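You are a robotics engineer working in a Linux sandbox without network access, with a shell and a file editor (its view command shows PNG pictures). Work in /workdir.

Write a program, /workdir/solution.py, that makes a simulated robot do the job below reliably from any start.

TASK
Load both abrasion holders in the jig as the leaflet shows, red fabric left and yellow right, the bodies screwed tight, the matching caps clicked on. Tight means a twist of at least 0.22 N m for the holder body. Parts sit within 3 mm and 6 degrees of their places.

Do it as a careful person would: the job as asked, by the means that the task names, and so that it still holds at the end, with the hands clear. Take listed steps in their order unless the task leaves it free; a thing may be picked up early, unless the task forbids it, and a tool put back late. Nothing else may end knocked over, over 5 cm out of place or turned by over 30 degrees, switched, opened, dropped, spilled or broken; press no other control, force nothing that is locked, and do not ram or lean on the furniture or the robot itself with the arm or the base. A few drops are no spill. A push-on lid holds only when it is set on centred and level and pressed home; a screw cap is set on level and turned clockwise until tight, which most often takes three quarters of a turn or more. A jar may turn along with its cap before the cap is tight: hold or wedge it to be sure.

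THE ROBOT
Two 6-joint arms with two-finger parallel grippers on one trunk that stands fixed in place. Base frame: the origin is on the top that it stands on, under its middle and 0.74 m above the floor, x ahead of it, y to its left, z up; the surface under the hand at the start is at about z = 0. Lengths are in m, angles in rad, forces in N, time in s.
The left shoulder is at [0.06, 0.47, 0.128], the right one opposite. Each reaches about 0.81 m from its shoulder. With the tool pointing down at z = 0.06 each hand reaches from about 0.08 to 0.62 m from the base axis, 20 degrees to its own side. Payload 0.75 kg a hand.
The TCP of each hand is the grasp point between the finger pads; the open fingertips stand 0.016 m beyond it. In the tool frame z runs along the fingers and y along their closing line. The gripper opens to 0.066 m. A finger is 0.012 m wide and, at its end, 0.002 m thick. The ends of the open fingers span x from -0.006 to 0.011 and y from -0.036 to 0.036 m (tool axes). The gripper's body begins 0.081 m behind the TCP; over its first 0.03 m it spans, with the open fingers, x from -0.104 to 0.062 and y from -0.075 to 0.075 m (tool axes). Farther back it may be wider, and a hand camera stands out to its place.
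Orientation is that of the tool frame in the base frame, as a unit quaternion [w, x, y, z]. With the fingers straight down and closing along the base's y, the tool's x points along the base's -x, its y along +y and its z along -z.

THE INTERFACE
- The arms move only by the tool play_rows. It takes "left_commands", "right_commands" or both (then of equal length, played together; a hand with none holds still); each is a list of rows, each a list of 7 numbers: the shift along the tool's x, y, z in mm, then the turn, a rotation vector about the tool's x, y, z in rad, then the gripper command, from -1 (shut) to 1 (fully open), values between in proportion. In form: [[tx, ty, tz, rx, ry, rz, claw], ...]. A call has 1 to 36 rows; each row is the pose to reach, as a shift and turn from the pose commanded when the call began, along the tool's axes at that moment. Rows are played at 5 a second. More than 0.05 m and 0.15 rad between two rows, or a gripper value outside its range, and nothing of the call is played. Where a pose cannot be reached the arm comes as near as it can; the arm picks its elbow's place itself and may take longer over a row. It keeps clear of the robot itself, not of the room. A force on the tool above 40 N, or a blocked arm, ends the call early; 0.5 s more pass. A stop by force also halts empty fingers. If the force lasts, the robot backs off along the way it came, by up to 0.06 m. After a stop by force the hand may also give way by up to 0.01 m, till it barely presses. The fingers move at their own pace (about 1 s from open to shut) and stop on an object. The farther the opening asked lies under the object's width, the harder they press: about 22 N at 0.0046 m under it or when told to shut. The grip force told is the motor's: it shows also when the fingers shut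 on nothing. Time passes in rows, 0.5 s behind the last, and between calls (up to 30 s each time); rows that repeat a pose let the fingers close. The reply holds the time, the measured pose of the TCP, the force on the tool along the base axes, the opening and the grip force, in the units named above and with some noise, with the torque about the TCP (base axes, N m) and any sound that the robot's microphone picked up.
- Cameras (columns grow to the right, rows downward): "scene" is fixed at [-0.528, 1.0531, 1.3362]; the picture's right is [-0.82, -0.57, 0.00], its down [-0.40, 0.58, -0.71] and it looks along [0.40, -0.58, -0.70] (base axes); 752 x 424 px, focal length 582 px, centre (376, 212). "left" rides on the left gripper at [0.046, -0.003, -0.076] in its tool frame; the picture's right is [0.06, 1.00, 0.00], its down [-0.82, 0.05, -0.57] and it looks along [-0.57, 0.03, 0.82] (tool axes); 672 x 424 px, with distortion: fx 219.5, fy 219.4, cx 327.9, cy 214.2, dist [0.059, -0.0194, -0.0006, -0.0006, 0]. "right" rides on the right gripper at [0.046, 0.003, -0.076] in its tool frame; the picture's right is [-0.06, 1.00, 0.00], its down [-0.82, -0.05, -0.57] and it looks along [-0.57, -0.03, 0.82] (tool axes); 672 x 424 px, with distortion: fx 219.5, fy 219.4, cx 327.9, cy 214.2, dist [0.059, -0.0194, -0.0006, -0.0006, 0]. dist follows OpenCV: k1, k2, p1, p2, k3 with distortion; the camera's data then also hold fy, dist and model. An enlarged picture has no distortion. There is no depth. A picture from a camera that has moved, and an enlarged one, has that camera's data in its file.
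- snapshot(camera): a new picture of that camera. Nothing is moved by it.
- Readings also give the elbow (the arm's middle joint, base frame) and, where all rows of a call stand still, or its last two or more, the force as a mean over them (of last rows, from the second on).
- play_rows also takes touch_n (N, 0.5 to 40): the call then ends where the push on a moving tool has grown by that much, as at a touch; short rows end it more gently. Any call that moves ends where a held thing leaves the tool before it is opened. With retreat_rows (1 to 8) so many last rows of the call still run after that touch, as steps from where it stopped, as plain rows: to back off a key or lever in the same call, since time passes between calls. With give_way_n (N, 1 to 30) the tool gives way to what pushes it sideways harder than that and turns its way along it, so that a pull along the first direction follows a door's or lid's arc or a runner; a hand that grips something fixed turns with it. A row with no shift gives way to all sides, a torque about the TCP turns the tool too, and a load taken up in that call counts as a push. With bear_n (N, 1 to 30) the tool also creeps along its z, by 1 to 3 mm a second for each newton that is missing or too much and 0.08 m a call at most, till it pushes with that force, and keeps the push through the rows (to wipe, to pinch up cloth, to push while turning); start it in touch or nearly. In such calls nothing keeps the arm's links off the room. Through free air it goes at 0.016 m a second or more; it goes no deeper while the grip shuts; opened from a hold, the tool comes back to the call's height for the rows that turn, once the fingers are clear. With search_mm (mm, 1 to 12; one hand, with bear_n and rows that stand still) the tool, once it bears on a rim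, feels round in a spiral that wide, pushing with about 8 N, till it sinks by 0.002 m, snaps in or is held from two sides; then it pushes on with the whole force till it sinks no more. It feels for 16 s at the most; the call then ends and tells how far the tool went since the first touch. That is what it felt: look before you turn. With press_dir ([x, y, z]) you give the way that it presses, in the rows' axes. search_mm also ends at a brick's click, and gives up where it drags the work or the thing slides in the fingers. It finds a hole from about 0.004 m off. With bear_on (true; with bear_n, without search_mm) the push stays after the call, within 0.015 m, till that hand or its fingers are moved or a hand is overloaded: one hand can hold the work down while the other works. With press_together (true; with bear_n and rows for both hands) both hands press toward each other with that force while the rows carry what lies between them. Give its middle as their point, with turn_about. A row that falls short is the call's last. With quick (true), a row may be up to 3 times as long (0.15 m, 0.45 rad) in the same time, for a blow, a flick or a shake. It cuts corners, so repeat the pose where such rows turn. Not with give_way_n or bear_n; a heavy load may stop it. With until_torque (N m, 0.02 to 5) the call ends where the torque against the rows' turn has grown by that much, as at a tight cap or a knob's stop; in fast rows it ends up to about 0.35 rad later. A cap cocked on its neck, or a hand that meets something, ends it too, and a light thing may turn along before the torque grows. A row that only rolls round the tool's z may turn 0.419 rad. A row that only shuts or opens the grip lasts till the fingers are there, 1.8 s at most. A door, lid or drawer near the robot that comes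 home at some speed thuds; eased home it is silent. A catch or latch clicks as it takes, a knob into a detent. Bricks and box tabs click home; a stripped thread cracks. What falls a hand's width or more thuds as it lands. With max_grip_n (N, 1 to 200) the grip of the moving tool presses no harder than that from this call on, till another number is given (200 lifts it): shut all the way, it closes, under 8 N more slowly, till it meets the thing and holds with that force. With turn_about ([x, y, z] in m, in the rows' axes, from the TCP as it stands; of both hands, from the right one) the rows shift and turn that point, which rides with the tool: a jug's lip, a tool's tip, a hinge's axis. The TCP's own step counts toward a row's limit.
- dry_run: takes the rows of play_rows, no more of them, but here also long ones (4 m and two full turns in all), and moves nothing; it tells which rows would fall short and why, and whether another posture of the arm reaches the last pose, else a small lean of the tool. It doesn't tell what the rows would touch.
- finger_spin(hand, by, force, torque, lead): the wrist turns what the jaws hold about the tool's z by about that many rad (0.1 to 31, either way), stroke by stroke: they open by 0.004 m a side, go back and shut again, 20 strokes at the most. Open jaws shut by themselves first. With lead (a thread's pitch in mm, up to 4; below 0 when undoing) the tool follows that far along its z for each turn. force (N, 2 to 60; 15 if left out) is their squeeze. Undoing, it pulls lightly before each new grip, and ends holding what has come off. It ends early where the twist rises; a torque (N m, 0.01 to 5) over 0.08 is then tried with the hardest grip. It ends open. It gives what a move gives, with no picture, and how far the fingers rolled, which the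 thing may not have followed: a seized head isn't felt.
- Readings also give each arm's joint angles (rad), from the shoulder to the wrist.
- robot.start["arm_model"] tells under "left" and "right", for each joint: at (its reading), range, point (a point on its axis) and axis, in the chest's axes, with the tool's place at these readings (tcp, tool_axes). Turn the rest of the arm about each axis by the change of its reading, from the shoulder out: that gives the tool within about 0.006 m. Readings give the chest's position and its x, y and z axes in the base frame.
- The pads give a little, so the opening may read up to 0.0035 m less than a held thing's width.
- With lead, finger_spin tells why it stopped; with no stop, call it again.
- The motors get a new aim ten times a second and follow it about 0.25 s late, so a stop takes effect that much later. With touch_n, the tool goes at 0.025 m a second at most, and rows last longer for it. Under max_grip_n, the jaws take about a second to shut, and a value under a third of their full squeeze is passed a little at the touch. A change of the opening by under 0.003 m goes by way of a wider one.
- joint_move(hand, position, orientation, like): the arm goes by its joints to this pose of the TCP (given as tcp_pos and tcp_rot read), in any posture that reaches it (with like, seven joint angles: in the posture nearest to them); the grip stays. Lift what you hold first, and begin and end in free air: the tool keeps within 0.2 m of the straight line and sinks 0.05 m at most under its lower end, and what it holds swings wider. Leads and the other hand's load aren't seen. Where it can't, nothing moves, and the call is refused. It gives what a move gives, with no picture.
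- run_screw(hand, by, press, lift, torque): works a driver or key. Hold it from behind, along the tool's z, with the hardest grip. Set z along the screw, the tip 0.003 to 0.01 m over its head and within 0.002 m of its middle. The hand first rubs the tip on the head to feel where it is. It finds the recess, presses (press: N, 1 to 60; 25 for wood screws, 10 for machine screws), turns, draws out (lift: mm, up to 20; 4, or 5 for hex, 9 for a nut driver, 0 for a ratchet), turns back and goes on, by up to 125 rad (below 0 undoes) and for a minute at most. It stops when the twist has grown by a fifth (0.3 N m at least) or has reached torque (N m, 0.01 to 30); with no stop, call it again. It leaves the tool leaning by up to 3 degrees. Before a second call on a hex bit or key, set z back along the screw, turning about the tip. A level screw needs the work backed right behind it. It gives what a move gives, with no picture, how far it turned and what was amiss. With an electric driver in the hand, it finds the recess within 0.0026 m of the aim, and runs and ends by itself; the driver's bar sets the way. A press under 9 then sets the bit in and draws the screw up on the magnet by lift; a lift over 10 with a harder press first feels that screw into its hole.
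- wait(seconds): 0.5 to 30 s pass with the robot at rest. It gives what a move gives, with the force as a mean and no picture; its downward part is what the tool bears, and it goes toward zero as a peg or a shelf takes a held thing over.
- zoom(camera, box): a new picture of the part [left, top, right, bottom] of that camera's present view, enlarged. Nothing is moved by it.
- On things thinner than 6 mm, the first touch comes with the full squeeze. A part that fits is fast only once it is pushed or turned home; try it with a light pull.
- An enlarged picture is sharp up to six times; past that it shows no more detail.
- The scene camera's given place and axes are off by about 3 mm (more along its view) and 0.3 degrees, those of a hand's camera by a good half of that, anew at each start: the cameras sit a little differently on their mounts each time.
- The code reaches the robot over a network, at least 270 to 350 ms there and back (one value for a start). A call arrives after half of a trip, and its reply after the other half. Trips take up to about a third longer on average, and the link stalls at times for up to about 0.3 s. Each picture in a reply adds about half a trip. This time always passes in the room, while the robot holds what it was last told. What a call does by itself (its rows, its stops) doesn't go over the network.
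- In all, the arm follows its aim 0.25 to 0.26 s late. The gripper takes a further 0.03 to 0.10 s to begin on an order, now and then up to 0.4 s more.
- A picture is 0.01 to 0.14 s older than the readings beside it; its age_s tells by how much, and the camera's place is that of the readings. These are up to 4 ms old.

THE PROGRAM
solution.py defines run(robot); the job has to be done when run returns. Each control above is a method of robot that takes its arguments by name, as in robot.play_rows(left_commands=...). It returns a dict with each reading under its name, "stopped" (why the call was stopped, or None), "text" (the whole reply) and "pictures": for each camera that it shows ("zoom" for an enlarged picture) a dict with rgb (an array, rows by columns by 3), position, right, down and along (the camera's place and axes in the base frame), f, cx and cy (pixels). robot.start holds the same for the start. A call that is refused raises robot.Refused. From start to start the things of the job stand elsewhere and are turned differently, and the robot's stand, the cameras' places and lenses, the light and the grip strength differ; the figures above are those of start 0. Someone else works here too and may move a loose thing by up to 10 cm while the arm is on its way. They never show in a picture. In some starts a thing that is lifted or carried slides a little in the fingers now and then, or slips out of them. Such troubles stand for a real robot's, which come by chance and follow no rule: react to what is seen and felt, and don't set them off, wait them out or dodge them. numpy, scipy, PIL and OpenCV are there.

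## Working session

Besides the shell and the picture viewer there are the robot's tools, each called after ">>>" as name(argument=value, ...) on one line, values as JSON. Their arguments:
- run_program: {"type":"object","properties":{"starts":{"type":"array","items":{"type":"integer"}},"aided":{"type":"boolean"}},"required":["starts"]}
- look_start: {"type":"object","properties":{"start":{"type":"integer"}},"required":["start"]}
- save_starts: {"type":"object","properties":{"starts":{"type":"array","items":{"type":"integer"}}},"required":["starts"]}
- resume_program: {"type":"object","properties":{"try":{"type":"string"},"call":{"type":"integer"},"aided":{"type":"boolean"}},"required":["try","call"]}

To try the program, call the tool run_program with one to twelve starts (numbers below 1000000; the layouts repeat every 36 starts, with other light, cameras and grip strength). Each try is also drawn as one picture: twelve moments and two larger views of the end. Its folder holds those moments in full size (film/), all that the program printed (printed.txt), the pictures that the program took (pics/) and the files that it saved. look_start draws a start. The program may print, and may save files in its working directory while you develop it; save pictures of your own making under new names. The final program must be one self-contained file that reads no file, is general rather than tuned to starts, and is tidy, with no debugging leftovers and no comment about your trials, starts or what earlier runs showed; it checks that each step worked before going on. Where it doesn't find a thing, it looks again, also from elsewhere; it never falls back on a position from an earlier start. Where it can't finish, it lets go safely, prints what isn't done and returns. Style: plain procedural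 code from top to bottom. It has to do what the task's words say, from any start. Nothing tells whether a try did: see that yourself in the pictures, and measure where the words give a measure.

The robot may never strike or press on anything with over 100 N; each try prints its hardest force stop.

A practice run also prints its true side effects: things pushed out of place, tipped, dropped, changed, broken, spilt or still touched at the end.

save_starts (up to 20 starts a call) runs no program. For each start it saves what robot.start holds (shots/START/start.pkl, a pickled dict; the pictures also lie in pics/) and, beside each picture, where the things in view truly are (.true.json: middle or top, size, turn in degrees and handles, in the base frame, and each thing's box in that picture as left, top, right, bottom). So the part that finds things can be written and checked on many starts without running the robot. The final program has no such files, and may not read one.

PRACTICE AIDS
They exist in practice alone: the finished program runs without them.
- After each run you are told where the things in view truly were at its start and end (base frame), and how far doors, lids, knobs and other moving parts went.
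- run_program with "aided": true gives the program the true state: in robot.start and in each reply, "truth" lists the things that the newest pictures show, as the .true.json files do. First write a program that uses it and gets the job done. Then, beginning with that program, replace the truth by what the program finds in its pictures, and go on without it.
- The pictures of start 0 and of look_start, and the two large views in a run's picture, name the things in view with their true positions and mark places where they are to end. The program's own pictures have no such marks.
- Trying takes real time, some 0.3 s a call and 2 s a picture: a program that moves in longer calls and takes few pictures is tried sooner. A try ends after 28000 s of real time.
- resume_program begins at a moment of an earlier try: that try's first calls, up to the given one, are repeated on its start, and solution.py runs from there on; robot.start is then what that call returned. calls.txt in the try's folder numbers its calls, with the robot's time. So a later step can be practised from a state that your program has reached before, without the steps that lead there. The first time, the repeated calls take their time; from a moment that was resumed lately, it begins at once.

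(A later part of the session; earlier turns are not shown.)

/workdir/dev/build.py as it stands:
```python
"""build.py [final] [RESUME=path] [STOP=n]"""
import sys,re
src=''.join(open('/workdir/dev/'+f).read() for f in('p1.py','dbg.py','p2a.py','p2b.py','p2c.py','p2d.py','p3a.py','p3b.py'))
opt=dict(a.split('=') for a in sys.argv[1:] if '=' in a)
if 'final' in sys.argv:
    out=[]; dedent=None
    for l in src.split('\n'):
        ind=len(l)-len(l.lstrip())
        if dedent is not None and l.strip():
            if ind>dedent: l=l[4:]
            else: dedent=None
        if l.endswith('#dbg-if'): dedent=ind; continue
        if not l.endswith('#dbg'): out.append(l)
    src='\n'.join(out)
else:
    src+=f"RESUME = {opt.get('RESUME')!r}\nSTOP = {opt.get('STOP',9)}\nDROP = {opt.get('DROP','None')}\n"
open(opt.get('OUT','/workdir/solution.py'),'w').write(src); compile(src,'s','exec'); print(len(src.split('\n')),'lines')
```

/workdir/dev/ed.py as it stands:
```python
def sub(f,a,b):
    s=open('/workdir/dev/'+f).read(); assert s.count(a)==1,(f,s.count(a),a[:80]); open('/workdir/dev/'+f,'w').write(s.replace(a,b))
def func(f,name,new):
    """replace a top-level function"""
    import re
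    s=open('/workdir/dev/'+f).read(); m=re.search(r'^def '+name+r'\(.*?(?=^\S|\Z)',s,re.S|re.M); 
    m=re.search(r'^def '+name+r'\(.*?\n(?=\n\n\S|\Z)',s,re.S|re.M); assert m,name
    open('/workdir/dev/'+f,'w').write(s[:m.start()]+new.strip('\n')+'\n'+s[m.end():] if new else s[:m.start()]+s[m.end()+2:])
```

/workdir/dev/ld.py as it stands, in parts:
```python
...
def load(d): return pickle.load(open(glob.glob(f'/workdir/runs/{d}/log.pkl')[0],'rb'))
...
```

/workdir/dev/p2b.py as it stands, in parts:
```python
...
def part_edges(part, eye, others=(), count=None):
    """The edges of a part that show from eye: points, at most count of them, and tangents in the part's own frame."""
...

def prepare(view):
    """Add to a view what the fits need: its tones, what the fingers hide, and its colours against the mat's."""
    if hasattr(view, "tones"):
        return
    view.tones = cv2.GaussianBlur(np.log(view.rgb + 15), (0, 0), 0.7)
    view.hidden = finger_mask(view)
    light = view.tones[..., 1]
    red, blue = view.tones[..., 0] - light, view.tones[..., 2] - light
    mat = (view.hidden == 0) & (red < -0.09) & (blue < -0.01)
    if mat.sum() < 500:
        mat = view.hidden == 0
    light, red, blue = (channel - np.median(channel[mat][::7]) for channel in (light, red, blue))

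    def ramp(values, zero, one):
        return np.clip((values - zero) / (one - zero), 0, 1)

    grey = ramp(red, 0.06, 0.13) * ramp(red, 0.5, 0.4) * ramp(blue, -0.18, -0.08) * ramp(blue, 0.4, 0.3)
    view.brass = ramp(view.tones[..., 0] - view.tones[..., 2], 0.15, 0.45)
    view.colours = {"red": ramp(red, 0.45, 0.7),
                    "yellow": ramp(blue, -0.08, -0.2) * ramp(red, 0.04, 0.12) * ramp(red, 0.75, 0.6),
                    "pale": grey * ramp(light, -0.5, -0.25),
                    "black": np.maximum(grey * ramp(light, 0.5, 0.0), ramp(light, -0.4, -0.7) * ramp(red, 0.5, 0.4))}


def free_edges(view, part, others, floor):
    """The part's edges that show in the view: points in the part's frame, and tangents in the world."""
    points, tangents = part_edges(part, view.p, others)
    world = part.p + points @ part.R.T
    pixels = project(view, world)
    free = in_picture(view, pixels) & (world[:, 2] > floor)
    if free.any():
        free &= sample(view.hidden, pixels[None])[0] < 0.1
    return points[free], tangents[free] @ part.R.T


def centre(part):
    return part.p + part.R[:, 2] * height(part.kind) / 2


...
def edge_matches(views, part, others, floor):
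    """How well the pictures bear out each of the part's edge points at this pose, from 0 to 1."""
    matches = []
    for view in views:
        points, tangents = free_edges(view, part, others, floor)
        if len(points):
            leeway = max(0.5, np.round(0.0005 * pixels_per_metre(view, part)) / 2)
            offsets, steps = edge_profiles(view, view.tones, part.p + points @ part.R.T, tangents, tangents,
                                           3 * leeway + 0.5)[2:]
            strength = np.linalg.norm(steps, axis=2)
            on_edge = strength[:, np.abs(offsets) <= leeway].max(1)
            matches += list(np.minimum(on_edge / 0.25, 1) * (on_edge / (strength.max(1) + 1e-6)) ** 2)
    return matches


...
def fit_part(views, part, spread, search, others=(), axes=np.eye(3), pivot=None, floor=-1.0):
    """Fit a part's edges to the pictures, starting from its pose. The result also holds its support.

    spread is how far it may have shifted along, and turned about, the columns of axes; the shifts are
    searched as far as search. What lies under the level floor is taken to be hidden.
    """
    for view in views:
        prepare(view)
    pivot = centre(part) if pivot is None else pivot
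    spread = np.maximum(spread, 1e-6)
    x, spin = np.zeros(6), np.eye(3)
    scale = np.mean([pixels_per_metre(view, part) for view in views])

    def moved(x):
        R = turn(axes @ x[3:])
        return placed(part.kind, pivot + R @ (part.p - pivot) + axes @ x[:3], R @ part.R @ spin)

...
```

```bash
cd /workdir/dev; python - <<'E'
from ed import *
sub('p2b.py','''    points, tangents = part_edges(part, view.p, others)
    world =''','''    prepare(view)
    points, tangents = part_edges(part, view.p, others)
    world =''')
sub('p2b.py','''    for view in views:
        prepare(view)
    pivot = centre(part)''','''    pivot = centre(part)''')
E
python build.py; grep -v -e settle -e anchor ../runs/021_start43/notes.txt | cut -c1-330 | head -50; cat p2a.py
```

```text
2254 lines
   mount left [ 0.06 -1.59  0.13] 0.96 0.09
   jig fit 5 [10.4  11.96  1.84] [-1.86  1.43  3.25] 367 0.97 0.11
   cal left [-33.06  -1.06  -0.35  37.5  -17.33  14.78   0.06  -0.     1.55  12.91  -0.07   0.09   0.02  -0.06  -0.     0.     0.  ]
   jig fit 7 [-2.06 -0.86  0.76] [ 0.05 -0.08 -0.1 ] 313 0.92 0.17
   cal left [ 18.06  -6.72  -0.84  32.94 -12.58  66.53  -5.89   1.9   19.14  19.34  -1.67   0.22   1.45  -0.2   -0.06  -0.02   0.07]
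   jig fit 9 [ 1.58 -0.81  0.05] [ 0.17  0.18 -0.05] 334 0.96 0.13
   cal left [ 12.49  -6.    -0.96  31.69 -12.21  59.93  -1.33   1.82  17.05  17.64  -1.44   1.02   2.87  -1.35  -0.06   0.68   0.04]
   jig fit 11 [-0.96 -0.56  0.15] [-0.02  0.02  0.03] 371 0.9 0.09
   cal left [  0.7   -3.22  -1.95  31.63 -13.68  48.39  -3.1    1.84  12.14  16.4   -0.6    1.26   2.29  -1.22  -0.17   0.63  -0.01]
   jig fit 13 [1.92 0.95 0.34] [-0.08  0.33  0.09] 290 0.98 0.08
   cal left [ 1.56 -2.55 -6.46 30.68 -9.87 49.83 -3.59  1.66 12.05 17.11 -1.47  1.76  2.38 -1.23 -0.23  0.64  0.07]
   mount right [ 1.47  0.18 -1.03] 0.9 0.08
   jig fit 16 [ 7.83 16.21  6.89] [ 3.36  4.29 -2.69] 360 0.97 0.12
   cal right [-20.59  -3.11  -4.21  93.03 -18.55   8.8    0.04  -0.02   8.35  10.57   0.03  -0.09   0.1    0.03  -0.     0.    -0.  ]
   jig fit 18 [-0.98  0.46  0.01] [-0.01 -0.15  0.05] 310 0.9 0.15
   cal right [-15.41  -1.07  -8.02  89.26 -18.06  14.67  -0.36   0.34   8.85   9.45  -0.05  -0.08   0.63   0.01  -0.02   0.02  -0.06]
   jig fit 20 [0.97 0.38 0.04] [0.07 0.21 0.08] 316 0.91 0.13
   cal right [-22.4   -2.86  -5.76  90.73 -17.95   6.27  -1.82   0.76   6.37  11.4   -0.26  -0.01  -0.54   0.51  -0.06  -0.3   -0.06]
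   jig fit 22 [ 0.75 -0.5   0.23] [0.07 0.14 0.05] 325 0.84 0.12
   cal right [-18.6   -5.2   -2.58  91.13 -18.55   9.77   7.8    0.69   8.36  11.43  -0.43  -0.17  -0.91   0.52   0.03  -0.29  -0.07]
   jig fit 24 [ 1.15 -0.75  0.08] [ 0.02  0.23 -0.1 ] 306 0.96 0.09
   cal right [-18.71  -5.82  -5.14  90.56 -15.36  10.17   8.04   1.42   8.11  11.28  -1.33  -0.29  -0.96   0.51  -0.02  -0.29   0.03]
   leaflet 0.91 [391.41  15.65 -30.  ]
   disc foam 0.76 [-4. -2. 19.] [0. 0. 1.]
   disc yellow fabric 0.6 [ 0. -8. 19.] [0. 0. 1.]
   disc red fabric 0.77 [ 0.   19.1  14.73] [0.   0.52 0.86]
   disc foam 0.65 [ 2.87 16.26 15.84] [0.1  0.56 0.82]
survey 16 [('weight', 229, 200, 5.2), ('insert', 210, -211, 3.7), ('red cap', 365, -378, 3.3), ('yellow cap', 272, 308, 2.8), ('nut', 115, 19, 2.9), ('insert', 193, 264, 2.6), ('body', 359, -267, 2.5), ('nut', 418, 306, 2.2), ('weight', 90, -280, 1.8), ('body', 58, 311, 0.9)]
== checkpoint 44 nut t 75.0
pick left nut [418.71 306.78   0.85] yaw 1.75 -0.0 room 13.21 t 75.0
   seen 43 nut 0.74 [0.64 2.08 0.34] [ 0. -0.  1.]
   lower [-0.25  1.07  0.52]
   gripped nut 43.1 29.2 [-0.34  0.98  0.03]
set in left nut 1 yaw -1.63 0.0 t 114.4
   reply 51 126.9 ['stopped in row 11 (left hand): the held thing left the tool; the commanded pose is now the measured one']
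!! trouble the left arm was stopped (stopped in row 11 (left hand): the held thing left the tool; the commanded pose is now the measured one)
   jig fit 54 [0.92 0.19 0.04] [ 0.03 -0.06  0.01] 104 0.81 0.09
   trim [ 1.02  0.22 -0.01]
   jig fit 56 [0.53 0.07 0.19] [ 0.03 -0.05  0.02] 136 0.8 0.13
   trim [0.63 0.12 0.19]
   jig fit 58 [ 0.53 -0.48  0.31] [-0.05  0.02  0.07] 264 0.92 0.12
   trim [ 0.5  -0.51  0.3 ]
   spot [54, 56, 58] nut [228.67  69.31  13.57] [ 0.06 -0.29 -0.95] score 0.72 0.9 0.6 0.64 0
   spot [54, 56, 58] nut [229.07  69.96   9.18] [ 0.07 -0.07 -1.  ] score 0.71 0.9 0.59 0.63 2
   spot [54, 56, 58] nut [228.65  70.53  19.76] [ 0.26 -0.53 -0.81] score 0.67 0.79 0.6 0.59 8
   jig fit 61 [ 0.65 -0.21 -0.3 ] [-0.03  0.01 -0.08] 207 0.66 0.13
   trim [ 0.58 -0.22 -0.27]
   jig fit 64 [ 0.42 -0.19 -0.08] [0.01 0.03 0.01] 251 0.82 0.1
   trim [ 0.38 -0.16 -0.1 ]
   jig fit 67 [ 0.01 -0.42  0.46] [-0.    0.06  0.  ] 236 0.74 0.19


# ---------------------------------------------------------------- pictures

def camera_pose(hand, q):
    p, R = true_pose(hand, q)
    return (p + R @ (hand.mount + hand.mount_shift + hand.calibration[14:17]),
            R @ turn(hand.calibration[11:14]) @ hand.mount_axes)


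def look(hand, box=None):
    """A new picture of the hand's camera, or an enlarged part of it, with the camera's true pose."""
    reply = hand.robot.snapshot(camera=hand.name) if box is None else hand.robot.zoom(camera=hand.name, box=box)
    picture = reply["pictures"][hand.name if box is None else "zoom"]
    R = picture_axes(picture) @ hand.mount_axes.T
    hand.q = joints_read(hand, picture["position"] - R @ hand.mount, R, hand.q)
    view = SimpleNamespace(rgb=picture["rgb"].astype(np.float32), q=hand.q, width=hand.width, **lens(picture))
    view.p, view.R = camera_pose(hand, view.q)
    view.tool, view.load = pose(hand), [load_pose(hand)] if hand.load else []
    LOG.append(dict(kind='pic', h=hand.name, view=dict(vars(view), rgb=cv2.imencode('.png', picture['rgb'], [cv2.IMWRITE_PNG_COMPRESSION, 1])[1]), hand={k: v for k, v in vars(hand).items() if k not in ('robot', 'views', 'reply', 'load')}, t=hand.reply['t'], truth=getattr(hand.robot, 'truth', None)))  #dbg
    view.index = len(LOG) - 1  #dbg
    return view


def look_closely(hand, middle, size):
    """An enlarged picture of a ball of this radius round middle."""
    p, R = camera_pose(hand, hand.q)
    camera = SimpleNamespace(p=p, R=R, **hand.lens)
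    whole = np.array(camera.size)
    part = whole * np.clip(2.6 * size * camera.focus[0] / ((middle - p) @ R[:, 2]) / whole[1], 1 / 3, 0.8)
    corner = np.clip(project(camera, middle) - part / 2, 0, whole - part)
    return look(hand, [int(v) for v in (*corner, *(corner + part))])


def project(view, points):
    local = (points - view.p) @ view.R
    depth = np.maximum(local[..., 2], 1e-3)
    x, y = local[..., 0] / depth, local[..., 1] / depth
    k1, k2, p1, p2 = view.dist[:4]
    r2 = np.minimum(x * x + y * y, 3.6)
    radial = 1 + k1 * r2 + k2 * r2 * r2
    return view.centre + view.focus * np.stack([x * radial + 2 * p1 * x * y + p2 * (r2 + 2 * x * x),
                                                y * radial + p1 * (r2 + 2 * y * y) + 2 * p2 * x * y], -1)


def sample(image, pixels, outside=0.0):
    """Image values at a two-dimensional array of pixel places."""
    return cv2.remap(image, (pixels - 0.5).astype(np.float32), None, cv2.INTER_LINEAR,
                     borderMode=cv2.BORDER_CONSTANT, borderValue=(outside,) * 3)


def blueness(view):
    return view.rgb[..., 2] - 0.5 * (view.rgb[..., 0] + view.rgb[..., 1])


# ---------------------------------------------------------------- the jig as a calibration target

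POCKET = 0.05                   # each pocket from the middle of the jig
PLATE_TOP = 0.008


def hexagon(apothem, yaw=0.0):
    angles = yaw + np.pi / 6 + np.arange(6) * np.pi / 3
    return np.c_[np.cos(angles), np.sin(angles)] * apothem / np.cos(np.pi / 6)


def rectangle(x0, x1, half_width):
    return np.array([[x0, -half_width], [x1, -half_width], [x1, half_width], [x0, half_width]])


def prism_outline(corners, low, high, eye, hollow=False, spacing=0.004):
    """Points, tangents and outward normals of a prism's outline as seen from eye."""
    points, tangents, normals = [], [], []
    for a, b in zip(corners, np.roll(corners, -1, 0)):
        along = unit(b - a)
        normal = np.array([along[1], -along[0]]) * (-1 if hollow else 1)
        z = low if (eye[:2] - a) @ normal > 0 else high
        count = max(3, int(np.linalg.norm(b - a) / spacing))
        for s in (np.arange(count) + 0.8) / (count + 0.6):
            points.append([*(a + (b - a) * s), z])
            tangents.append([*along, 0])
            normals.append([*normal, 0])
    return np.array(points), np.array(tangents), np.array(normals)


def jig_edges(jig, eye):
    """Edges of the jig's blue: points, tangents and normals that lead out of the blue."""
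    eye = eye - jig
    outlines = [prism_outline(rectangle(-0.05, 0.0397, 0.0947), 0.002, 0.0066, eye)]
    dark = [prism_outline(rectangle(-0.048, -0.0388, 0.05), PLATE_TOP, PLATE_TOP, eye)]
    for y in (POCKET, -POCKET):
        dark.append(prism_outline(hexagon(0.03035) + [0, y], PLATE_TOP, 0.0123, eye))
        dark.append(prism_outline(hexagon(0.0258) + [0, y], PLATE_TOP, 0.01115, eye, hollow=True))
    outlines += [(points, tangents, -normals) for points, tangents, normals in dark]
    points, tangents, normals = (np.concatenate(column) for column in zip(*outlines))
    return points + jig, tangents, normals


def edge_profiles(view, image, points, tangents, normals, width):
    """Steps of the image across edges, within width pixels: pixels, normals, offsets and steps."""
    pixels = project(view, points)
    along = unit(project(view, points + tangents * 1e-4) - pixels)
    across = np.c_[along[:, 1], -along[:, 0]]
    across *= np.where(((project(view, points + normals * 1e-4) - pixels) * across).sum(1) < 0, -1, 1)[:, None]
    offsets = np.arange(-width - 1.5, width + 1.6, 0.5)
    places = pixels[:, None] + across[:, None] * offsets[None, :, None]
    values = sum(sample(image, places + along[:, None] * k) for k in (-1, 0, 1)) / 3
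    return pixels, across, offsets[2:-2], values[:, :-4] - values[:, 4:]


def peaks(offsets, strength, preference=1.0):
    """Offset and height of the best peak in each row of strength."""
    inner = strength[:, 1:-1]
    is_peak = (inner >= strength[:, :-2]) & (inner >= strength[:, 2:])
    best = (np.where(is_peak, strength[:, 1:-1], 0) * preference).argmax(1) + 1
    rows = np.arange(len(best))
    before, at, after = strength[rows, best - 1], strength[rows, best], strength[rows, best + 1]
    shift = np.clip(0.25 * (before - after) / np.minimum(before - 2 * at + after, -1e-6), -0.25, 0.25)
    return offsets[best] + shift, np.where(is_peak[rows, best - 1], at, 0)


def robust_fit(residuals, spread, start, scale, rounds=4):
    """Minimise outlier-proof residuals (pixels) under a prior of this spread about zero."""
    x = start.copy()
    steps = np.minimum(spread, 1e-3) * 0.01
    for _ in range(rounds):
        r = residuals(x)
        slope = np.stack([(residuals(x + np.eye(len(x))[i] * steps[i]) - r) / steps[i] for i in range(len(x))], 1)
        weights = 1 / (1 + (r / scale) ** 2) / max(scale, 0.6) ** 2
        information = slope.T @ (slope * weights[:, None])
        x = x - np.linalg.solve(information + np.diag(spread ** -2.0), slope.T @ (weights * r) + x / spread ** 2)
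    return x, residuals(x), information


def shifted(view, x):
    return SimpleNamespace(**dict(vars(view), p=view.p + x[:3], R=turn(x[3:]) @ view.R))


def in_picture(view, pixels, border=4):
    height, width = view.rgb.shape[:2]
    return (pixels > border).all(-1) & (pixels < [width - border, height - border]).all(-1)


# Outline of a finger as its camera sees it, and three of its edges with their outward normals;
# in millimetres along the tool's axes, y counted from the pad.
FINGER_OUTLINE = np.array([[10.5, 0, 15.3], [21.5, 18.2, -38.7], [28.3, 22.7, -48.2], [26.7, 26.8, -53.4],
                           [23.8, 26.5, -57.8], [19.9, 26, -60.1], [12, 36, -64], [-18, 40, -70],
                           [-18.4, 7.7, -66], [-31.5, 9, -52], [-1.5, 0, 15.3]])
FINGER_EDGES = np.array([[[10.52, -0.07, 15.28], [-1.48, -0.07, 15.28], [0, -1, 0]],
                         [[-1.48, -0.07, 15.28], [-17.94, 4.55, -30], [0, -1, 0]],
                         [[7.99, 3.07, 15.28], [12.7, 9.93, -5], [1, 0, 0]]])


def finger_points(view, points, side):
    p, R = view.tool
    return p + (points / 1000 + [0, view.width / 2, 0]) * [1, side, 1] @ R.T


def finger_mask(view, margin=4):
    """Where the fingers hide the view."""
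    mask = np.zeros(view.rgb.shape[:2], np.float32)
    outline = np.concatenate([np.linspace(a, b, 6) for a, b in zip(FINGER_OUTLINE, np.roll(FINGER_OUTLINE, -1, 0))])
    for side in (1, -1):
        polygon = [np.clip(project(view, finger_points(view, outline, side)), -9000, 9000).astype(np.int32)]
        cv2.fillPoly(mask, polygon, 1)
        cv2.polylines(mask, polygon, True, 1, int(2 * margin * view.focus[0] / 220) + 1)
    return mask


def calibrate_mount(hand, view):
    """Find where the camera truly sits on the hand, from the edges of its open fingers."""
    view = SimpleNamespace(**dict(vars(view), p=hand.mount, R=hand.mount_axes, tool=(np.zeros(3), np.eye(3))))
    shares = np.linspace(0.2, 0.85, 14)[:, None]
    points = np.concatenate([a + (b - a) * shares for a, b, _ in FINGER_EDGES])
    points = np.concatenate([finger_points(view, points, side) for side in (1, -1)])
    tangents, normals = (np.repeat(np.concatenate([v, v * [1, -1, 1]]), len(shares), 0)
                         for v in (unit(FINGER_EDGES[:, 1] - FINGER_EDGES[:, 0]), FINGER_EDGES[:, 2]))
    x, spread = np.zeros(6), np.array([0.003] * 3 + [1e-5] * 3)
    for width in (12, 8, 5, 3, 2):
        pixels, across, offsets, steps = edge_profiles(shifted(view, x), view.rgb.max(2), points, tangents, normals, width)
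        offset, strength = peaks(offsets, -steps)
        good = strength > 15
        found = (pixels + across * offset[:, None])[good]
        x, r, _ = robust_fit(lambda x: ((project(shifted(view, x), points[good]) - found) * across[good]).sum(1),
                             spread, x, max(0.3, width / 5))
    note('   mount', hand.name, x[:3] * 1000, good.mean(), np.median(np.abs(r)))  #dbg
    if (np.abs(r) < 0.6).sum() < 0.7 * len(points):
        return False
    hand.mount_shift = x[:3]
    return True


def fit_jig(view, jig, widths, spread, start=np.zeros(6), covered=0):
    """The camera's pose that makes the jig's edges fit, and how well that is known; None if they do not."""
    blue, hidden = blueness(view), finger_mask(view) + covered
    x = start
    for width in widths:
        moved = shifted(view, x)
        points, tangents, normals = jig_edges(jig, moved.p)
        pixels, across, offsets, steps = edge_profiles(moved, blue, points, tangents, normals, width)
        offset, strength = peaks(offsets, steps)
        free = in_picture(view, pixels) & (sample(hidden, pixels[None])[0] < 0.1)
        good = free & (strength > 0.25 * np.percentile(blue, 99.7))
        if good.sum() < 40:
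            return None
        found = (pixels + across * offset[:, None])[good]
        x, r, information = robust_fit(lambda x: ((project(shifted(view, x), points[good]) - found) * across[good]).sum(1),
                                       spread, x, max(0.35, width / 5))
    share = (np.abs(r) < 0.7).sum() / free.sum()
    note('   jig fit', view.index, x[:3] * 1000, np.degrees(x[3:]), good.sum(), share, np.median(np.abs(r)))  #dbg
    if share < 0.55:
        return None
    moved = shifted(view, x)
    return SimpleNamespace(q=view.q, p=moved.p, R=moved.R, information=information)


def rough_jig_fit(view, jig):
    """Fit the jig in a picture whose pose may be some degrees and centimetres off."""
    blue = np.clip(blueness(view) / 60, -0.3, 1) * (1 - finger_mask(view))
    inside = jig + [[x, y, PLATE_TOP] for x in np.linspace(-0.046, 0.035, 7) for y in np.linspace(-0.09, 0.09, 13)]
    around = jig + np.array([[x, y, 0] for x in (-0.058, 0.048) for y in np.linspace(-0.1, 0.1, 20)]
                            + [[x, y, 0] for y in (-0.103, 0.103) for x in np.linspace(-0.05, 0.04, 10)])

    def score(x):
        moved = shifted(view, x)
        return (sample(blue, project(moved, inside)[None]).mean()
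                - np.maximum(sample(blue, project(moved, around)[None]), 0).mean())

    slides = np.arange(-0.06, 0.061, 0.01)
    x = max((np.array([a, b, 0, 0, 0, 0.0]) for a in slides for b in slides), key=score)
    for size in (2, 2, 1, 1, 1, 0.5, 0.5):
        for axis, step in enumerate((0.003, 0.003, 0.005, 0.02, 0.02, 0.02)):
            change = np.eye(6)[axis] * step * size
            if axis >= 3:
                change[:3] = np.cross(change[3:], view.p + x[:3] - jig)
            x = max((x + change * k for k in (0, -1, 1, -2, 2)), key=score)
    return fit_jig(view, jig, (8, 8, 5, 3, 2, 2), np.array([0.05] * 3 + [0.1] * 3), x)


def recalibrate(hand):
    """Fit the arm's calibration to all its views of the jig."""
    for _ in range(4):
        matrix = np.diag(CALIBRATION_SPREAD ** -2.0)
        vector = -matrix @ hand.calibration
        for seen in hand.views:
            tcp, tool, jacobian, _ = forward(hand, seen.q + joint_errors(hand, seen.q))
            p, R = camera_pose(hand, seen.q)
            slope = np.zeros((6, len(vector)))
            slope[:3, :6] = jacobian[:3] + np.cross(jacobian[3:].T, tool @ hand.mount).T
            slope[3:, :6] = jacobian[3:]
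            slope[:, 6:8] = slope[:, 1:3] * (np.array(levers(hand, seen.q)) - [0.45, 0.28])
            slope[:3, 8:11], slope[3:, 11:14], slope[:3, 14:17] = np.eye(3), tool, tool
            miss = np.r_[seen.p - p + hand.trim, turn_vector(seen.R @ R.T)]
            weight = np.linalg.inv(np.linalg.inv(seen.information) + np.diag([0.0002] * 3 + [0.001] * 3) ** 2)
            weight = weight / np.sqrt(1 + miss @ weight @ miss / 30)
            matrix += slope.T @ weight @ slope
            vector += slope.T @ weight @ miss
        hand.calibration = hand.calibration + np.linalg.solve(matrix, vector)
    note('   cal', hand.name, hand.calibration * 1000)  #dbg


def ground_map(view, image, z, area, cell):
    """The picture drawn on the level z; rows run along x and columns along y."""
    x, y = np.meshgrid(np.arange(area[0], area[1], cell), np.arange(area[2], area[3], cell), indexing="ij")
    return sample(image, project(view, np.stack([x, y, np.full_like(x, z)], -1)))


def spot_jig(view):
    """Middle of a blue patch of the jig's size, or None."""
    area, cell = (0.05, 0.55, -0.35, 0.35), 0.003
    blue = ground_map(view, (blueness(view) > 35).astype(np.float32), PLATE_TOP, area, cell)
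    score = 2 * cv2.boxFilter(blue, -1, (61, 29), normalize=False) - cv2.boxFilter(blue, -1, (81, 49), normalize=False)
    row, column = np.unravel_index(score.argmax(), score.shape)
    if score[row, column] < 0.45 * 61 * 29:
        return None
    return np.array([area[0] + row * cell + 0.005, area[2] + column * cell, 0.0])
```

```bash
cd /workdir/dev; grep -v -e settle -e anchor -e "jig fit" -e trim ../runs/021_start43/notes.txt | cut -c1-300 | tail -22; cat show.py; cat off.py
```

```text
   disc foam 0.65 [ 2.87 16.26 15.84] [0.1  0.56 0.82]
survey 16 [('weight', 229, 200, 5.2), ('insert', 210, -211, 3.7), ('red cap', 365, -378, 3.3), ('yellow cap', 272, 308, 2.8), ('nut', 115, 19, 2.9), ('insert', 193, 264, 2.6), ('body', 359, -267, 2.5), ('nut', 418, 306, 2.2), ('weight', 90, -280, 1.8), ('body', 58, 311, 0.9)]
== checkpoint 44 nut t 75.0
pick left nut [418.71 306.78   0.85] yaw 1.75 -0.0 room 13.21 t 75.0
   seen 43 nut 0.74 [0.64 2.08 0.34] [ 0. -0.  1.]
   lower [-0.25  1.07  0.52]
   gripped nut 43.1 29.2 [-0.34  0.98  0.03]
set in left nut 1 yaw -1.63 0.0 t 114.4
   reply 51 126.9 ['stopped in row 11 (left hand): the held thing left the tool; the commanded pose is now the measured one']
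!! trouble the left arm was stopped (stopped in row 11 (left hand): the held thing left the tool; the commanded pose is now the measured one)
   spot [54, 56, 58] nut [228.67  69.31  13.57] [ 0.06 -0.29 -0.95] score 0.72 0.9 0.6 0.64 0
   spot [54, 56, 58] nut [229.07  69.96   9.18] [ 0.07 -0.07 -1.  ] score 0.71 0.9 0.59 0.63 2
   spot [54, 56, 58] nut [228.65  70.53  19.76] [ 0.26 -0.53 -0.81] score 0.67 0.79 0.6 0.59 8
   spot [62, 65, 68] nut [228.67  70.27  18.3 ] [-0.11  0.09  0.99] score 0.75 0.75 1.0 0.97 2
   spot [62, 65, 68] nut [228.66  70.28  18.61] [-0.11  0.05  0.99] score 0.74 0.74 1.0 0.96 5
   spot [62, 65, 68] nut [229.12  70.15   8.89] [ 0.02 -0.02 -1.  ] score 0.54 0.61 0.98 0.97 1
found nut loose [228.67  70.27  18.3 ] [-0.11  0.09  0.99] [([0.218, 0.055, 0.019], 8), ([0.104, 0.003, 0.007], 0)]
pick left nut [229.41  69.65  11.41] yaw -1.22 0.12 room 8.02 t 191.4
   seen 71 nut 0.74 [-0.21  0.09  0.72] [-0.07  0.06  1.  ]
   lower [-0.05  0.13  0.59]
   gripped nut 43.0 28.5 [-0.16  1.12 -1.55]
set in left nut 1 yaw -2.11 -0.0 t 238.3
"""show.py RUN idx... [full]: pictures with the fits made in them (start pose red, fit cyan; last two fits)"""
from off import *
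import cv2
S=lib('p1.py','p2a.py','p2b.py')
L=load(sys.argv[1])['log']; ims=[]
sel=sys.argv[2:]; full='full' in sel; plain='plain' in sel
for i in [int(a) for a in sel if a.isdigit()]:
    e=L[i]; v,h=getview(e); fits=[] if plain else e.get('fits',[])
    im=(255*(v.rgb/255)**.8).astype('u1'); k=1 if full else 2
    im=cv2.resize(im,None,fx=k,fy=k,interpolation=cv2.INTER_CUBIC); c=np.array(im.shape[1::-1])/2
    if fits:
        f=max(fits,key=lambda f:f['fit'].support) if not full else None
        for f in ([f] if f else fits):
            v.p,v.R=f['pose']; part=f['fit']; P,_=S.part_edges(part,v.p,f['args'][2]); W=part.p+P@part.R.T; U=S.project(v,W[W[:,2]>f['args'][5]])*k
            for q in U: cv2.circle(im,(int(q[0]),int(q[1])),k-1,(0,255,255),-1)
            if len(U): c=U.mean(0)
    if not full:
        if v.focus[0]>240: im=cv2.resize(im,None,fx=480/im.shape[0],fy=480/im.shape[0],interpolation=cv2.INTER_AREA); c=np.array(im.shape[1::-1])/2
        x=int(np.clip(c[0],240,im.shape[1]-240)); y=int(np.clip(c[1],240,im.shape[0]-240)); im=im[y-240:y+240,x-240:x+240]
    im=np.ascontiguousarray(im); cv2.putText(im,str(i),(5,25),0,.9,(255,255,0),2); ims.append(im)
sheet(ims,min(len(ims),2 if full else 4),scale=1 if full else .8)
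"""offline helpers"""
import os; os.environ['OMP_NUM_THREADS']='1'; os.environ['OPENBLAS_NUM_THREADS']='1'
import sys,glob,json
from ld import *
import types
def lib(*files):
    m=types.ModuleType('sol'); src=''.join(open('/workdir/dev/'+f).read() for f in files); open('/tmp/sol_dev.py','w').write(src)
    exec(compile(src,'/tmp/sol_dev.py','exec'),m.__dict__); return m
from types import SimpleNamespace as NS
def getview(e):
    import cv2
    v=NS(**e['view']); v.rgb=(v.rgb if v.rgb.ndim==3 else cv2.imdecode(v.rgb,1)).astype('f4'); v.index=-1; h=NS(**e['hand']); h.views=[]; return v,h
def truth(s):
    T={}
    for f in glob.glob(f'/workdir/shots/{s}/pics/*.true.json'):
        for t in json.load(open(f))['things']: T[(t['name'],tuple(t['centre']))]=t
    return list(T.values())
def overlay(S,v,parts,k=2,size=330,gamma=.6,others=()):
    import cv2
    im=(255*(v.rgb/255)**gamma).astype('u1'); im=cv2.resize(im,None,fx=k,fy=k,interpolation=cv2.INTER_CUBIC)
    for part,col in zip(parts,[(255,0,0),(0,255,255),(255,0,255),(0,0,255)]*5):
        P,_=S.part_edges(part,v.p,others); U=S.project(v,part.p+P@part.R.T)*k
        for q in U: cv2.circle(im,(int(q[0]),int(q[1])),1,col,-1)
    x,y=(S.project(v,parts[0].p+parts[0].R[:,2]*S.height(parts[0].kind)/2)*k).astype(int)
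    if size is None: return im
    x=int(np.clip(x,size,im.shape[1]-size)); y=int(np.clip(y,size,max(size,im.shape[0]-size)))
    return im[y-size:y+size,x-size:x+size]
```

>>> run_program(starts=[4,11,43], aided=true)

```text
start 4: the program ran to its end; ended at 1418 s after 608 calls; force stops 0; side effects: none; picture: runs/022_start4/film.png
truly, at the start (base frame, m): ring nut middle [0.112, 0.093, 0.007], turned -80.0 degrees; red fabric disc middle [0.364, -0.141, 0.02], turned 89.0 degrees; foam disc middle [0.366, 0.121, 0.021], turned 90.0 degrees; steel insert middle [0.248, 0.16, 0.009], turned -87.0 degrees; spindle middle [0.362, -0.014, 0.051], turned 90.0 degrees; loading weight middle [0.251, 0.279, 0.012], turned -78.0 degrees; ring nut middle [0.284, -0.217, 0.007], turned -110.0 degrees; yellow fabric disc middle [0.362, 0.055, 0.02], turned 90.0 degrees; foam disc middle [0.362, -0.205, 0.021], turned 90.0 degrees; steel insert middle [0.196, -0.426, 0.009], turned 167.0 degrees; spindle middle [0.362, -0.066, 0.051], turned 90.0 degrees; loading weight middle [0.428, -0.311, 0.012], turned -8.0 degrees; holder body middle [0.158, 0.274, 0.021], turned 64.0 degrees; red marker cap middle [0.137, -0.143, 0.008], turned -99.0 degrees; holder body middle [0.372, -0.506, 0.021], turned -1.0 degrees; yellow marker cap middle [0.126, -0.017, 0.008], turned 174.0 degrees
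truly, at the end (base frame, m): ring nut middle [0.262, 0.01, 0.015], turned -92.0 degrees; loading weight middle [0.263, 0.011, 0.104], turned -78.0 degrees; ring nut middle [0.262, -0.09, 0.015], turned -92.0 degrees; loading weight middle [0.263, -0.09, 0.104], turned 22.0 degrees; holder body middle [0.262, 0.01, 0.037], turned 55.0 degrees; red marker cap middle [0.262, 0.011, 0.128], turned 130.0 degrees; holder body middle [0.262, -0.09, 0.037], turned 43.0 degrees; yellow marker cap middle [0.262, -0.09, 0.128], turned 80.0 degrees; sieve cover middle [0.202, 0.745, 0.014], turned -90.0 degrees
t 1418.3 cpu 112 wall 1574 [8, 8] ['the yellow cap is not where it was']

start 11: the program ran to its end; ended at 1769 s after 744 calls; force stops 0; side effects: none; picture: runs/022_start11/film.png
truly, at the start (base frame, m): ring nut middle [0.175, -0.123, 0.007], turned -82.0 degrees; red fabric disc middle [0.36, -0.138, 0.02], turned 89.0 degrees; foam disc middle [0.362, 0.126, 0.021], turned 89.0 degrees; steel insert middle [0.255, 0.181, 0.009], turned -92.0 degrees; spindle middle [0.362, -0.014, 0.051], turned 90.0 degrees; loading weight middle [0.128, 0.035, 0.012], turned -46.0 degrees; ring nut middle [0.192, -0.471, 0.007], turned 144.0 degrees; yellow fabric disc middle [0.363, 0.041, 0.018], turned 85.0 degrees; foam disc middle [0.36, -0.194, 0.021], turned 94.0 degrees; steel insert middle [0.177, -0.31, 0.009], turned -155.0 degrees; spindle middle [0.362, -0.066, 0.051], turned 90.0 degrees; loading weight middle [0.413, -0.462, 0.012], turned -136.0 degrees; holder body middle [0.184, 0.142, 0.021], turned -100.0 degrees; red marker cap middle [0.486, -0.298, 0.008], turned -25.0 degrees; holder body middle [0.138, -0.227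, 0.021], turned -100.0 degrees; yellow marker cap middle [0.491, 0.221, 0.008], turned -27.0 degrees
truly, at the end (base frame, m): ring nut middle [0.262, 0.01, 0.015], turned -152.0 degrees; spindle middle [0.308, -0.003, 0.046], turned 21.0 degrees; loading weight middle [0.128, 0.035, 0.012], turned -46.0 degrees; ring nut middle [0.262, -0.09, 0.015], turned -92.0 degrees; spindle middle [0.262, 0.01, 0.084], turned -40.0 degrees; loading weight middle [0.413, -0.462, 0.012], turned -136.0 degrees; holder body middle [0.262, 0.01, 0.037], turned -97.0 degrees; red marker cap middle [0.147, -0.054, 0.008], turned 135.0 degrees; holder body middle [0.262, -0.09, 0.037], turned -155.0 degrees; yellow marker cap middle [0.175, 0.144, 0.008], turned -177.0 degrees
Stopped: no spindle was found
Not done in the red holder: weight, red cap
Not done in the yellow holder: spindle, weight, yellow cap
t 1768.4 cpu 181 wall 1797 [6, 5] ['the body is not where it was', 'the right arm was stopped (stopped in row 20 (right hand): the h', 'the right arm finds no free way', 'the right arm finds no free way', 'no spindle was found', 'no spindle was found']

start 43: the program ran to its end; ended at 1657 s after 718 calls; force stops 0; side effects: none; picture: runs/022_start43/film.png
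truly, at the start (base frame, m): ring nut middle [0.405, 0.296, 0.007], turned 163.0 degrees; red fabric disc middle [0.313, -0.064, 0.015], turned 94.0 degrees; foam disc middle [0.308, 0.173, 0.021], turned 92.0 degrees; steel insert middle [0.183, 0.25, 0.009], turned 5.0 degrees; spindle middle [0.312, 0.036, 0.051], turned 90.0 degrees; loading weight middle [0.218, 0.186, 0.012], turned -94.0 degrees; ring nut middle [0.104, 0.003, 0.007], turned -125.0 degrees; yellow fabric disc middle [0.312, 0.097, 0.02], turned 90.0 degrees; foam disc middle [0.314, -0.137, 0.017], turned 98.0 degrees; steel insert middle [0.2, -0.228, 0.009], turned -52.0 degrees; spindle middle [0.312, -0.016, 0.051], turned 90.0 degrees; loading weight middle [0.079, -0.296, 0.012], turned -104.0 degrees; holder body middle [0.047, 0.295, 0.021], turned 22.0 degrees; red marker cap middle [0.353, -0.395, 0.008], turned -44.0 degrees; holder body middle [0.348, -0.286, 0.021], turned -115.0 degrees; yellow marker cap middle [0.26, 0.296, 0.008], turned -141.0 degrees
truly, at the end (base frame, m): ring nut middle [0.212, 0.06, 0.015], turned -32.0 degrees; loading weight middle [0.212, 0.061, 0.104], turned -100.0 degrees; ring nut middle [0.212, -0.04, 0.015], turned -32.0 degrees; spindle middle [0.212, -0.04, 0.084], turned 81.0 degrees; loading weight middle [0.212, -0.04, 0.104], turned -134.0 degrees; holder body middle [0.212, 0.06, 0.037], turned 43.0 degrees; red marker cap middle [0.212, 0.06, 0.128], turned 26.0 degrees; holder body middle [0.212, -0.04, 0.037], turned -42.0 degrees; yellow marker cap middle [0.212, -0.04, 0.128], turned -55.0 degrees
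t 1656.5 cpu 154 wall 1768 [8, 8] ['the foam is not where it was', 'the foam is not where it was', 'the foam is not where it was', 'the insert is not where it was']
```

```bash
cd /workdir/dev; cat n.sh; W=260 ./n.sh 022_start11 '!! trouble' 8 3 120 | grep -v -e "jig fit" -e trim -e settle
```

```text
#!/bin/bash
# n.sh RUN pattern before after
grep -v "stops so far: [0-9]*\(, the hardest at [0-9]* N\)\?'\]\|settle\|jig fit\|trim\|disc \|   cal" /workdir/runs/$1/notes.txt | grep -m${5:-1} -B$3 -A$4 "$2" | cut -c1-${W:-210}
   stroke 19.18 0.45 [-0.07  0.07 -0.04  0.05  0.23  0.42  0.45] [ 0.05  0.35 -1.35]
   anchor 825.7 [-0.01 -0.13 -0.79  0.04  1.01  2.56] [-0.76 19.49  4.48 -0.44 -0.46  2.86] []
   felt -0.28 
   truth [('holder body', [-21.0, 33.0], [0.017, 0.058], 0)]
   inspect 369 body 0.79 [0.35 0.28 0.   0.   0.   0.03]
== checkpoint 371 body t 835.5
pick right body [ 159.33 -210.64   -0.61] yaw 1.22 -0.0 room 32.39 t 835.5
   seen 372 body 0.02 [ 0.  0. -0.] [0. 0. 1.]
!! trouble the body is not where it was
survey 16 [('weight', 148, 53, 3.5), ('weight', 432, -444, 2.6), ('body', 82, -201, 1.6), ('yellow cap', 512, 236, 1.0), ('red cap', 506, -280, 1.0)]
pick right body [  82.93 -201.21   -0.95] yaw 1.57 -0.0 room 32.05 t 886.9
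   seen 395 body 0.7 [ 0.17 -0.34  1.21] [0. 0. 1.]
--
   down [0.27 0.59 2.19]
== checkpoint 501 spindle t 1184.7
pick right spindle [383.   3.   5.] yaw 1.4 -0.0 room 14.12 t 1184.7
   seen 500 spindle 0.86 [ 0.13 -0.64  0.01] [0.01 0.01 1.  ]
   lower [ 0.85 -0.26  0.52]
   gripped spindle 8.8 25.1 [ 1.05 -0.57  0.02]
set in right spindle 1 yaw -0.87 0.01 t 1201.7
   reply 507 1206.7 ['stopped in row 20 (right hand): the held thing left the tool; the commanded pose is now the measured one']
!! trouble the right arm was stopped (stopped in row 20 (right hand): the held thing left the tool; the commanded pose is now the measured one)
   anchor 1211.0 [-0.53 18.6   2.76 -0.88  1.42 -0.68] [-3.36  7.54  6.41  3.53  0.88  0.17] []
   spot [510, 512, 514] spindle [427.75 -21.35  31.24] [ 0.16  0.79 -0.59] score 0.29 0.39 0.65 0.56 13
   spot [510, 512, 514] spindle [429.3  -10.29  53.74] [0.62 0.73 0.28] score 0.29 0.44 0.47 0.58 4
   spot [510, 512, 514] spindle [422.03 -15.88  86.98] [0.47 0.7  0.53] score 0.28 0.43 0.5 0.56 10
survey 15 [('red cap', 169, -36, 4.3), ('weight', 149, 53, 3.6), ('yellow cap', 195, 160, 2.6), ('weight', 432, -444, 2.6)]
   tight route -8.0
!! trouble the right arm finds no free way
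survey 15 [('red cap', 169, -36, 4.3), ('weight', 148, 53, 3.6), ('yellow cap', 195, 160, 2.6), ('weight', 431, -444, 2.6)]
   tight route -8.0
!! trouble the right arm finds no free way
pick right spindle [383. -49.   5.] yaw 1.4 -0.0 room 15.77 t 1425.8
   seen 593 spindle 0.86 [ 0.46 -0.65  0.01] [0.01 0.01 1.  ]
   lower [ 0.89 -0.19  1.23]
--
   held 608 spindle 0.67 0.72 [0.14 0.12 0.76] -0.01
   lined up 1 [-0.65 -0.01 -1.01]
   pressed [ 0.93  0.45 -2.56] [-0.3  2.3  3.9] 
   pressed [ 0.78  0.15 -1.16] [0.3 1.1 3.7] 
   truth [('spindle', [-21.0, 33.0], [0.038, 0.13], 0)]
   inspect 613 spindle 0.84 [ 0.26 -0.14  0.   -0.    0.   -0.  ]
   spindle top 614 0.79 [-0.09  0.17  0.   -0.    0.   -0.  ]
== checkpoint 617 spindle t 1482.0
!! trouble no spindle was found
!! trouble no spindle was found
survey 15 [('red cap', 168, -37, 4.3), ('weight', 149, 53, 3.6), ('weight', 432, -444, 2.6), ('yellow cap', 195, 160, 2.0)]
   tight route -8.0
!! trouble the right arm finds no free way
!! trouble no spindle was found
survey 15 [('red cap', 168, -37, 4.3), ('weight', 149, 53, 3.6), ('yellow cap', 195, 160, 2.7), ('weight', 431, -444, 2.6)]
   tight route -8.0
!! trouble the right arm finds no free way
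!! trouble no spindle was found
survey 15 [('red cap', 169, -36, 4.3), ('weight', 149, 53, 3.5), ('yellow cap', 195, 160, 2.7), ('weight', 431, -444, 2.6)]
   tight route -8.0
!! trouble the right arm finds no free way
!! trouble no spindle was found
```

View /workdir/runs/022_start11/film.png

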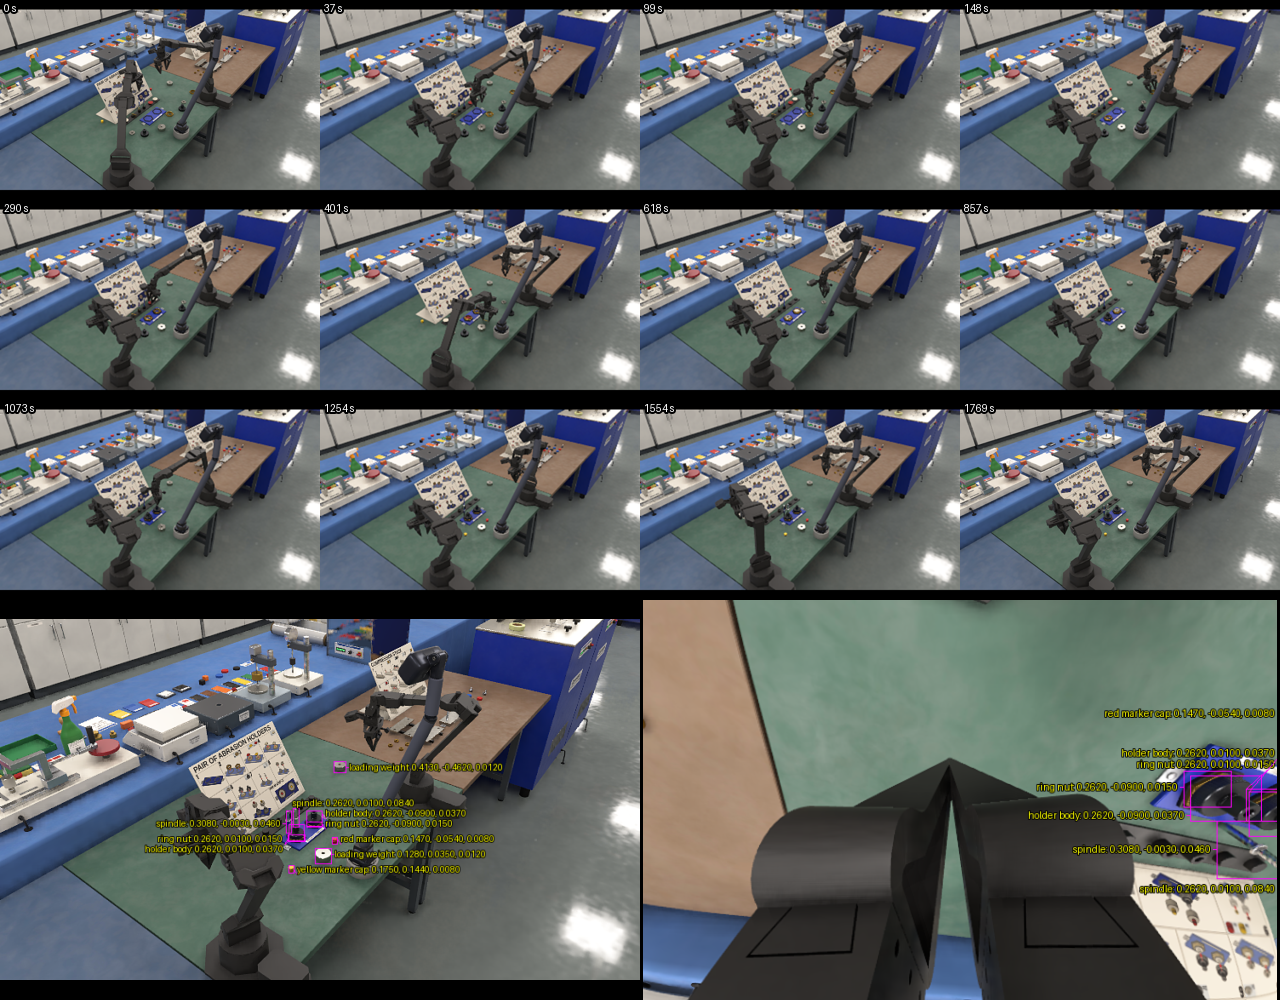

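```bash
cd /workdir/dev; python show.py 022_start11 510 512 514 full; python - <<'E'
from off import *
L=load('022_start11')['log']
for i in range(500,530):
    e=L[i]
    if e['kind']=='pic':
        print(i,e['h'],np.round(e['view']['p']*1000),[ (t['centre'],t['tilt'],t.get('foot_top_z'),t.get('turn')) for t in e['truth'] or [] if t['name']=='spindle'])
    elif e['kind']=='find': print(i,'find',e['spot'],e['size'], pickle.loads(e['job']).jig)
    else: print(i,e['kind'],np.round(e['pose'][0]*1000))
print([t for t in L[514]['truth'] if t['name']=='spindle'])
E
```

```text
500 right [371. -40. 197.] [([0.362, -0.014, 0.051], 0, [0.005, 0.097], None), ([0.362, -0.066, 0.051], 0, [0.005, 0.097], None)]
501 move [385.   6. 119.]
502 move [385.   6.  84.]
503 move [385.   6.  78.]
504 move [385.   6.  78.]
505 move [385.   4. 104.]
506 move [313.  18. 155.]
507 move [313.  18. 155.]
508 move [314.  16. 203.]
509 move [277.  17. 150.]
510 right [230.  20. 226.] [([0.308, -0.003, 0.046], 0, [0.0, 0.092], None), ([0.362, -0.066, 0.051], 0, [0.005, 0.097], None)]
511 move [296. -12. 150.]
512 right [272. -54. 227.] [([0.308, -0.003, 0.046], 0, [0.0, 0.092], None), ([0.362, -0.066, 0.051], 0, [0.005, 0.097], None)]
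513 move [332. -12. 146.]
514 right [357. -50. 222.] [([0.308, -0.003, 0.046], 0, [0.0, 0.092], None), ([0.362, -0.066, 0.051], 0, [0.005, 0.097], None)]
515 find [0.31035891 0.01919261 0.04609885] None [ 0.283 -0.023  0.   ]
516 move [  81. -222.  266.]
517 right [  33. -218.  342.] [([0.308, -0.003, 0.046], 0, [0.0, 0.092], None), ([0.362, -0.066, 0.051], 0, [0.005, 0.097], None)]
518 move [ 197. -244.  267.]
519 right [ 156. -267.  344.] [([0.308, -0.003, 0.046], 0, [0.0, 0.092], None), ([0.362, -0.066, 0.051], 0, [0.005, 0.097], None)]
520 move [ 296. -280.  269.]
521 right [ 249. -277.  345.] [([0.308, -0.003, 0.046], 0, [0.0, 0.092], None), ([0.362, -0.066, 0.051], 0, [0.005, 0.097], None)]
522 move [ 429. -281.  267.]
523 right [ 381. -278.  343.] [([0.308, -0.003, 0.046], 0, [0.0, 0.092], None), ([0.362, -0.066, 0.051], 0, [0.005, 0.097], None)]
524 move [ 271. -421.  172.]
525 move [ 82. 222. 266.]
526 left [ 37. 217. 343.] [([0.308, -0.003, 0.046], 0, [0.0, 0.092], None), ([0.362, -0.066, 0.051], 0, [0.005, 0.097], None)]
527 move [200. 242. 267.]
528 left [161. 264. 343.] [([0.308, -0.003, 0.046], 0, [0.0, 0.092], None), ([0.362, -0.066, 0.051], 0, [0.005, 0.097], None)]
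529 move [298. 282. 265.]
[{'name': 'spindle', 'centre': [0.308, -0.003, 0.046], 'size': [0.018, 0.018, 0.092], 'yaw': 21.0, 'tilt': 0, 'foot_top_z': [0.0, 0.092]}, {'name': 'spindle', 'centre': [0.362, -0.066, 0.051], 'size': [0.018, 0.018, 0.092], 'yaw': 90.0, 'tilt': 0, 'foot_top_z': [0.005, 0.097]}]
```

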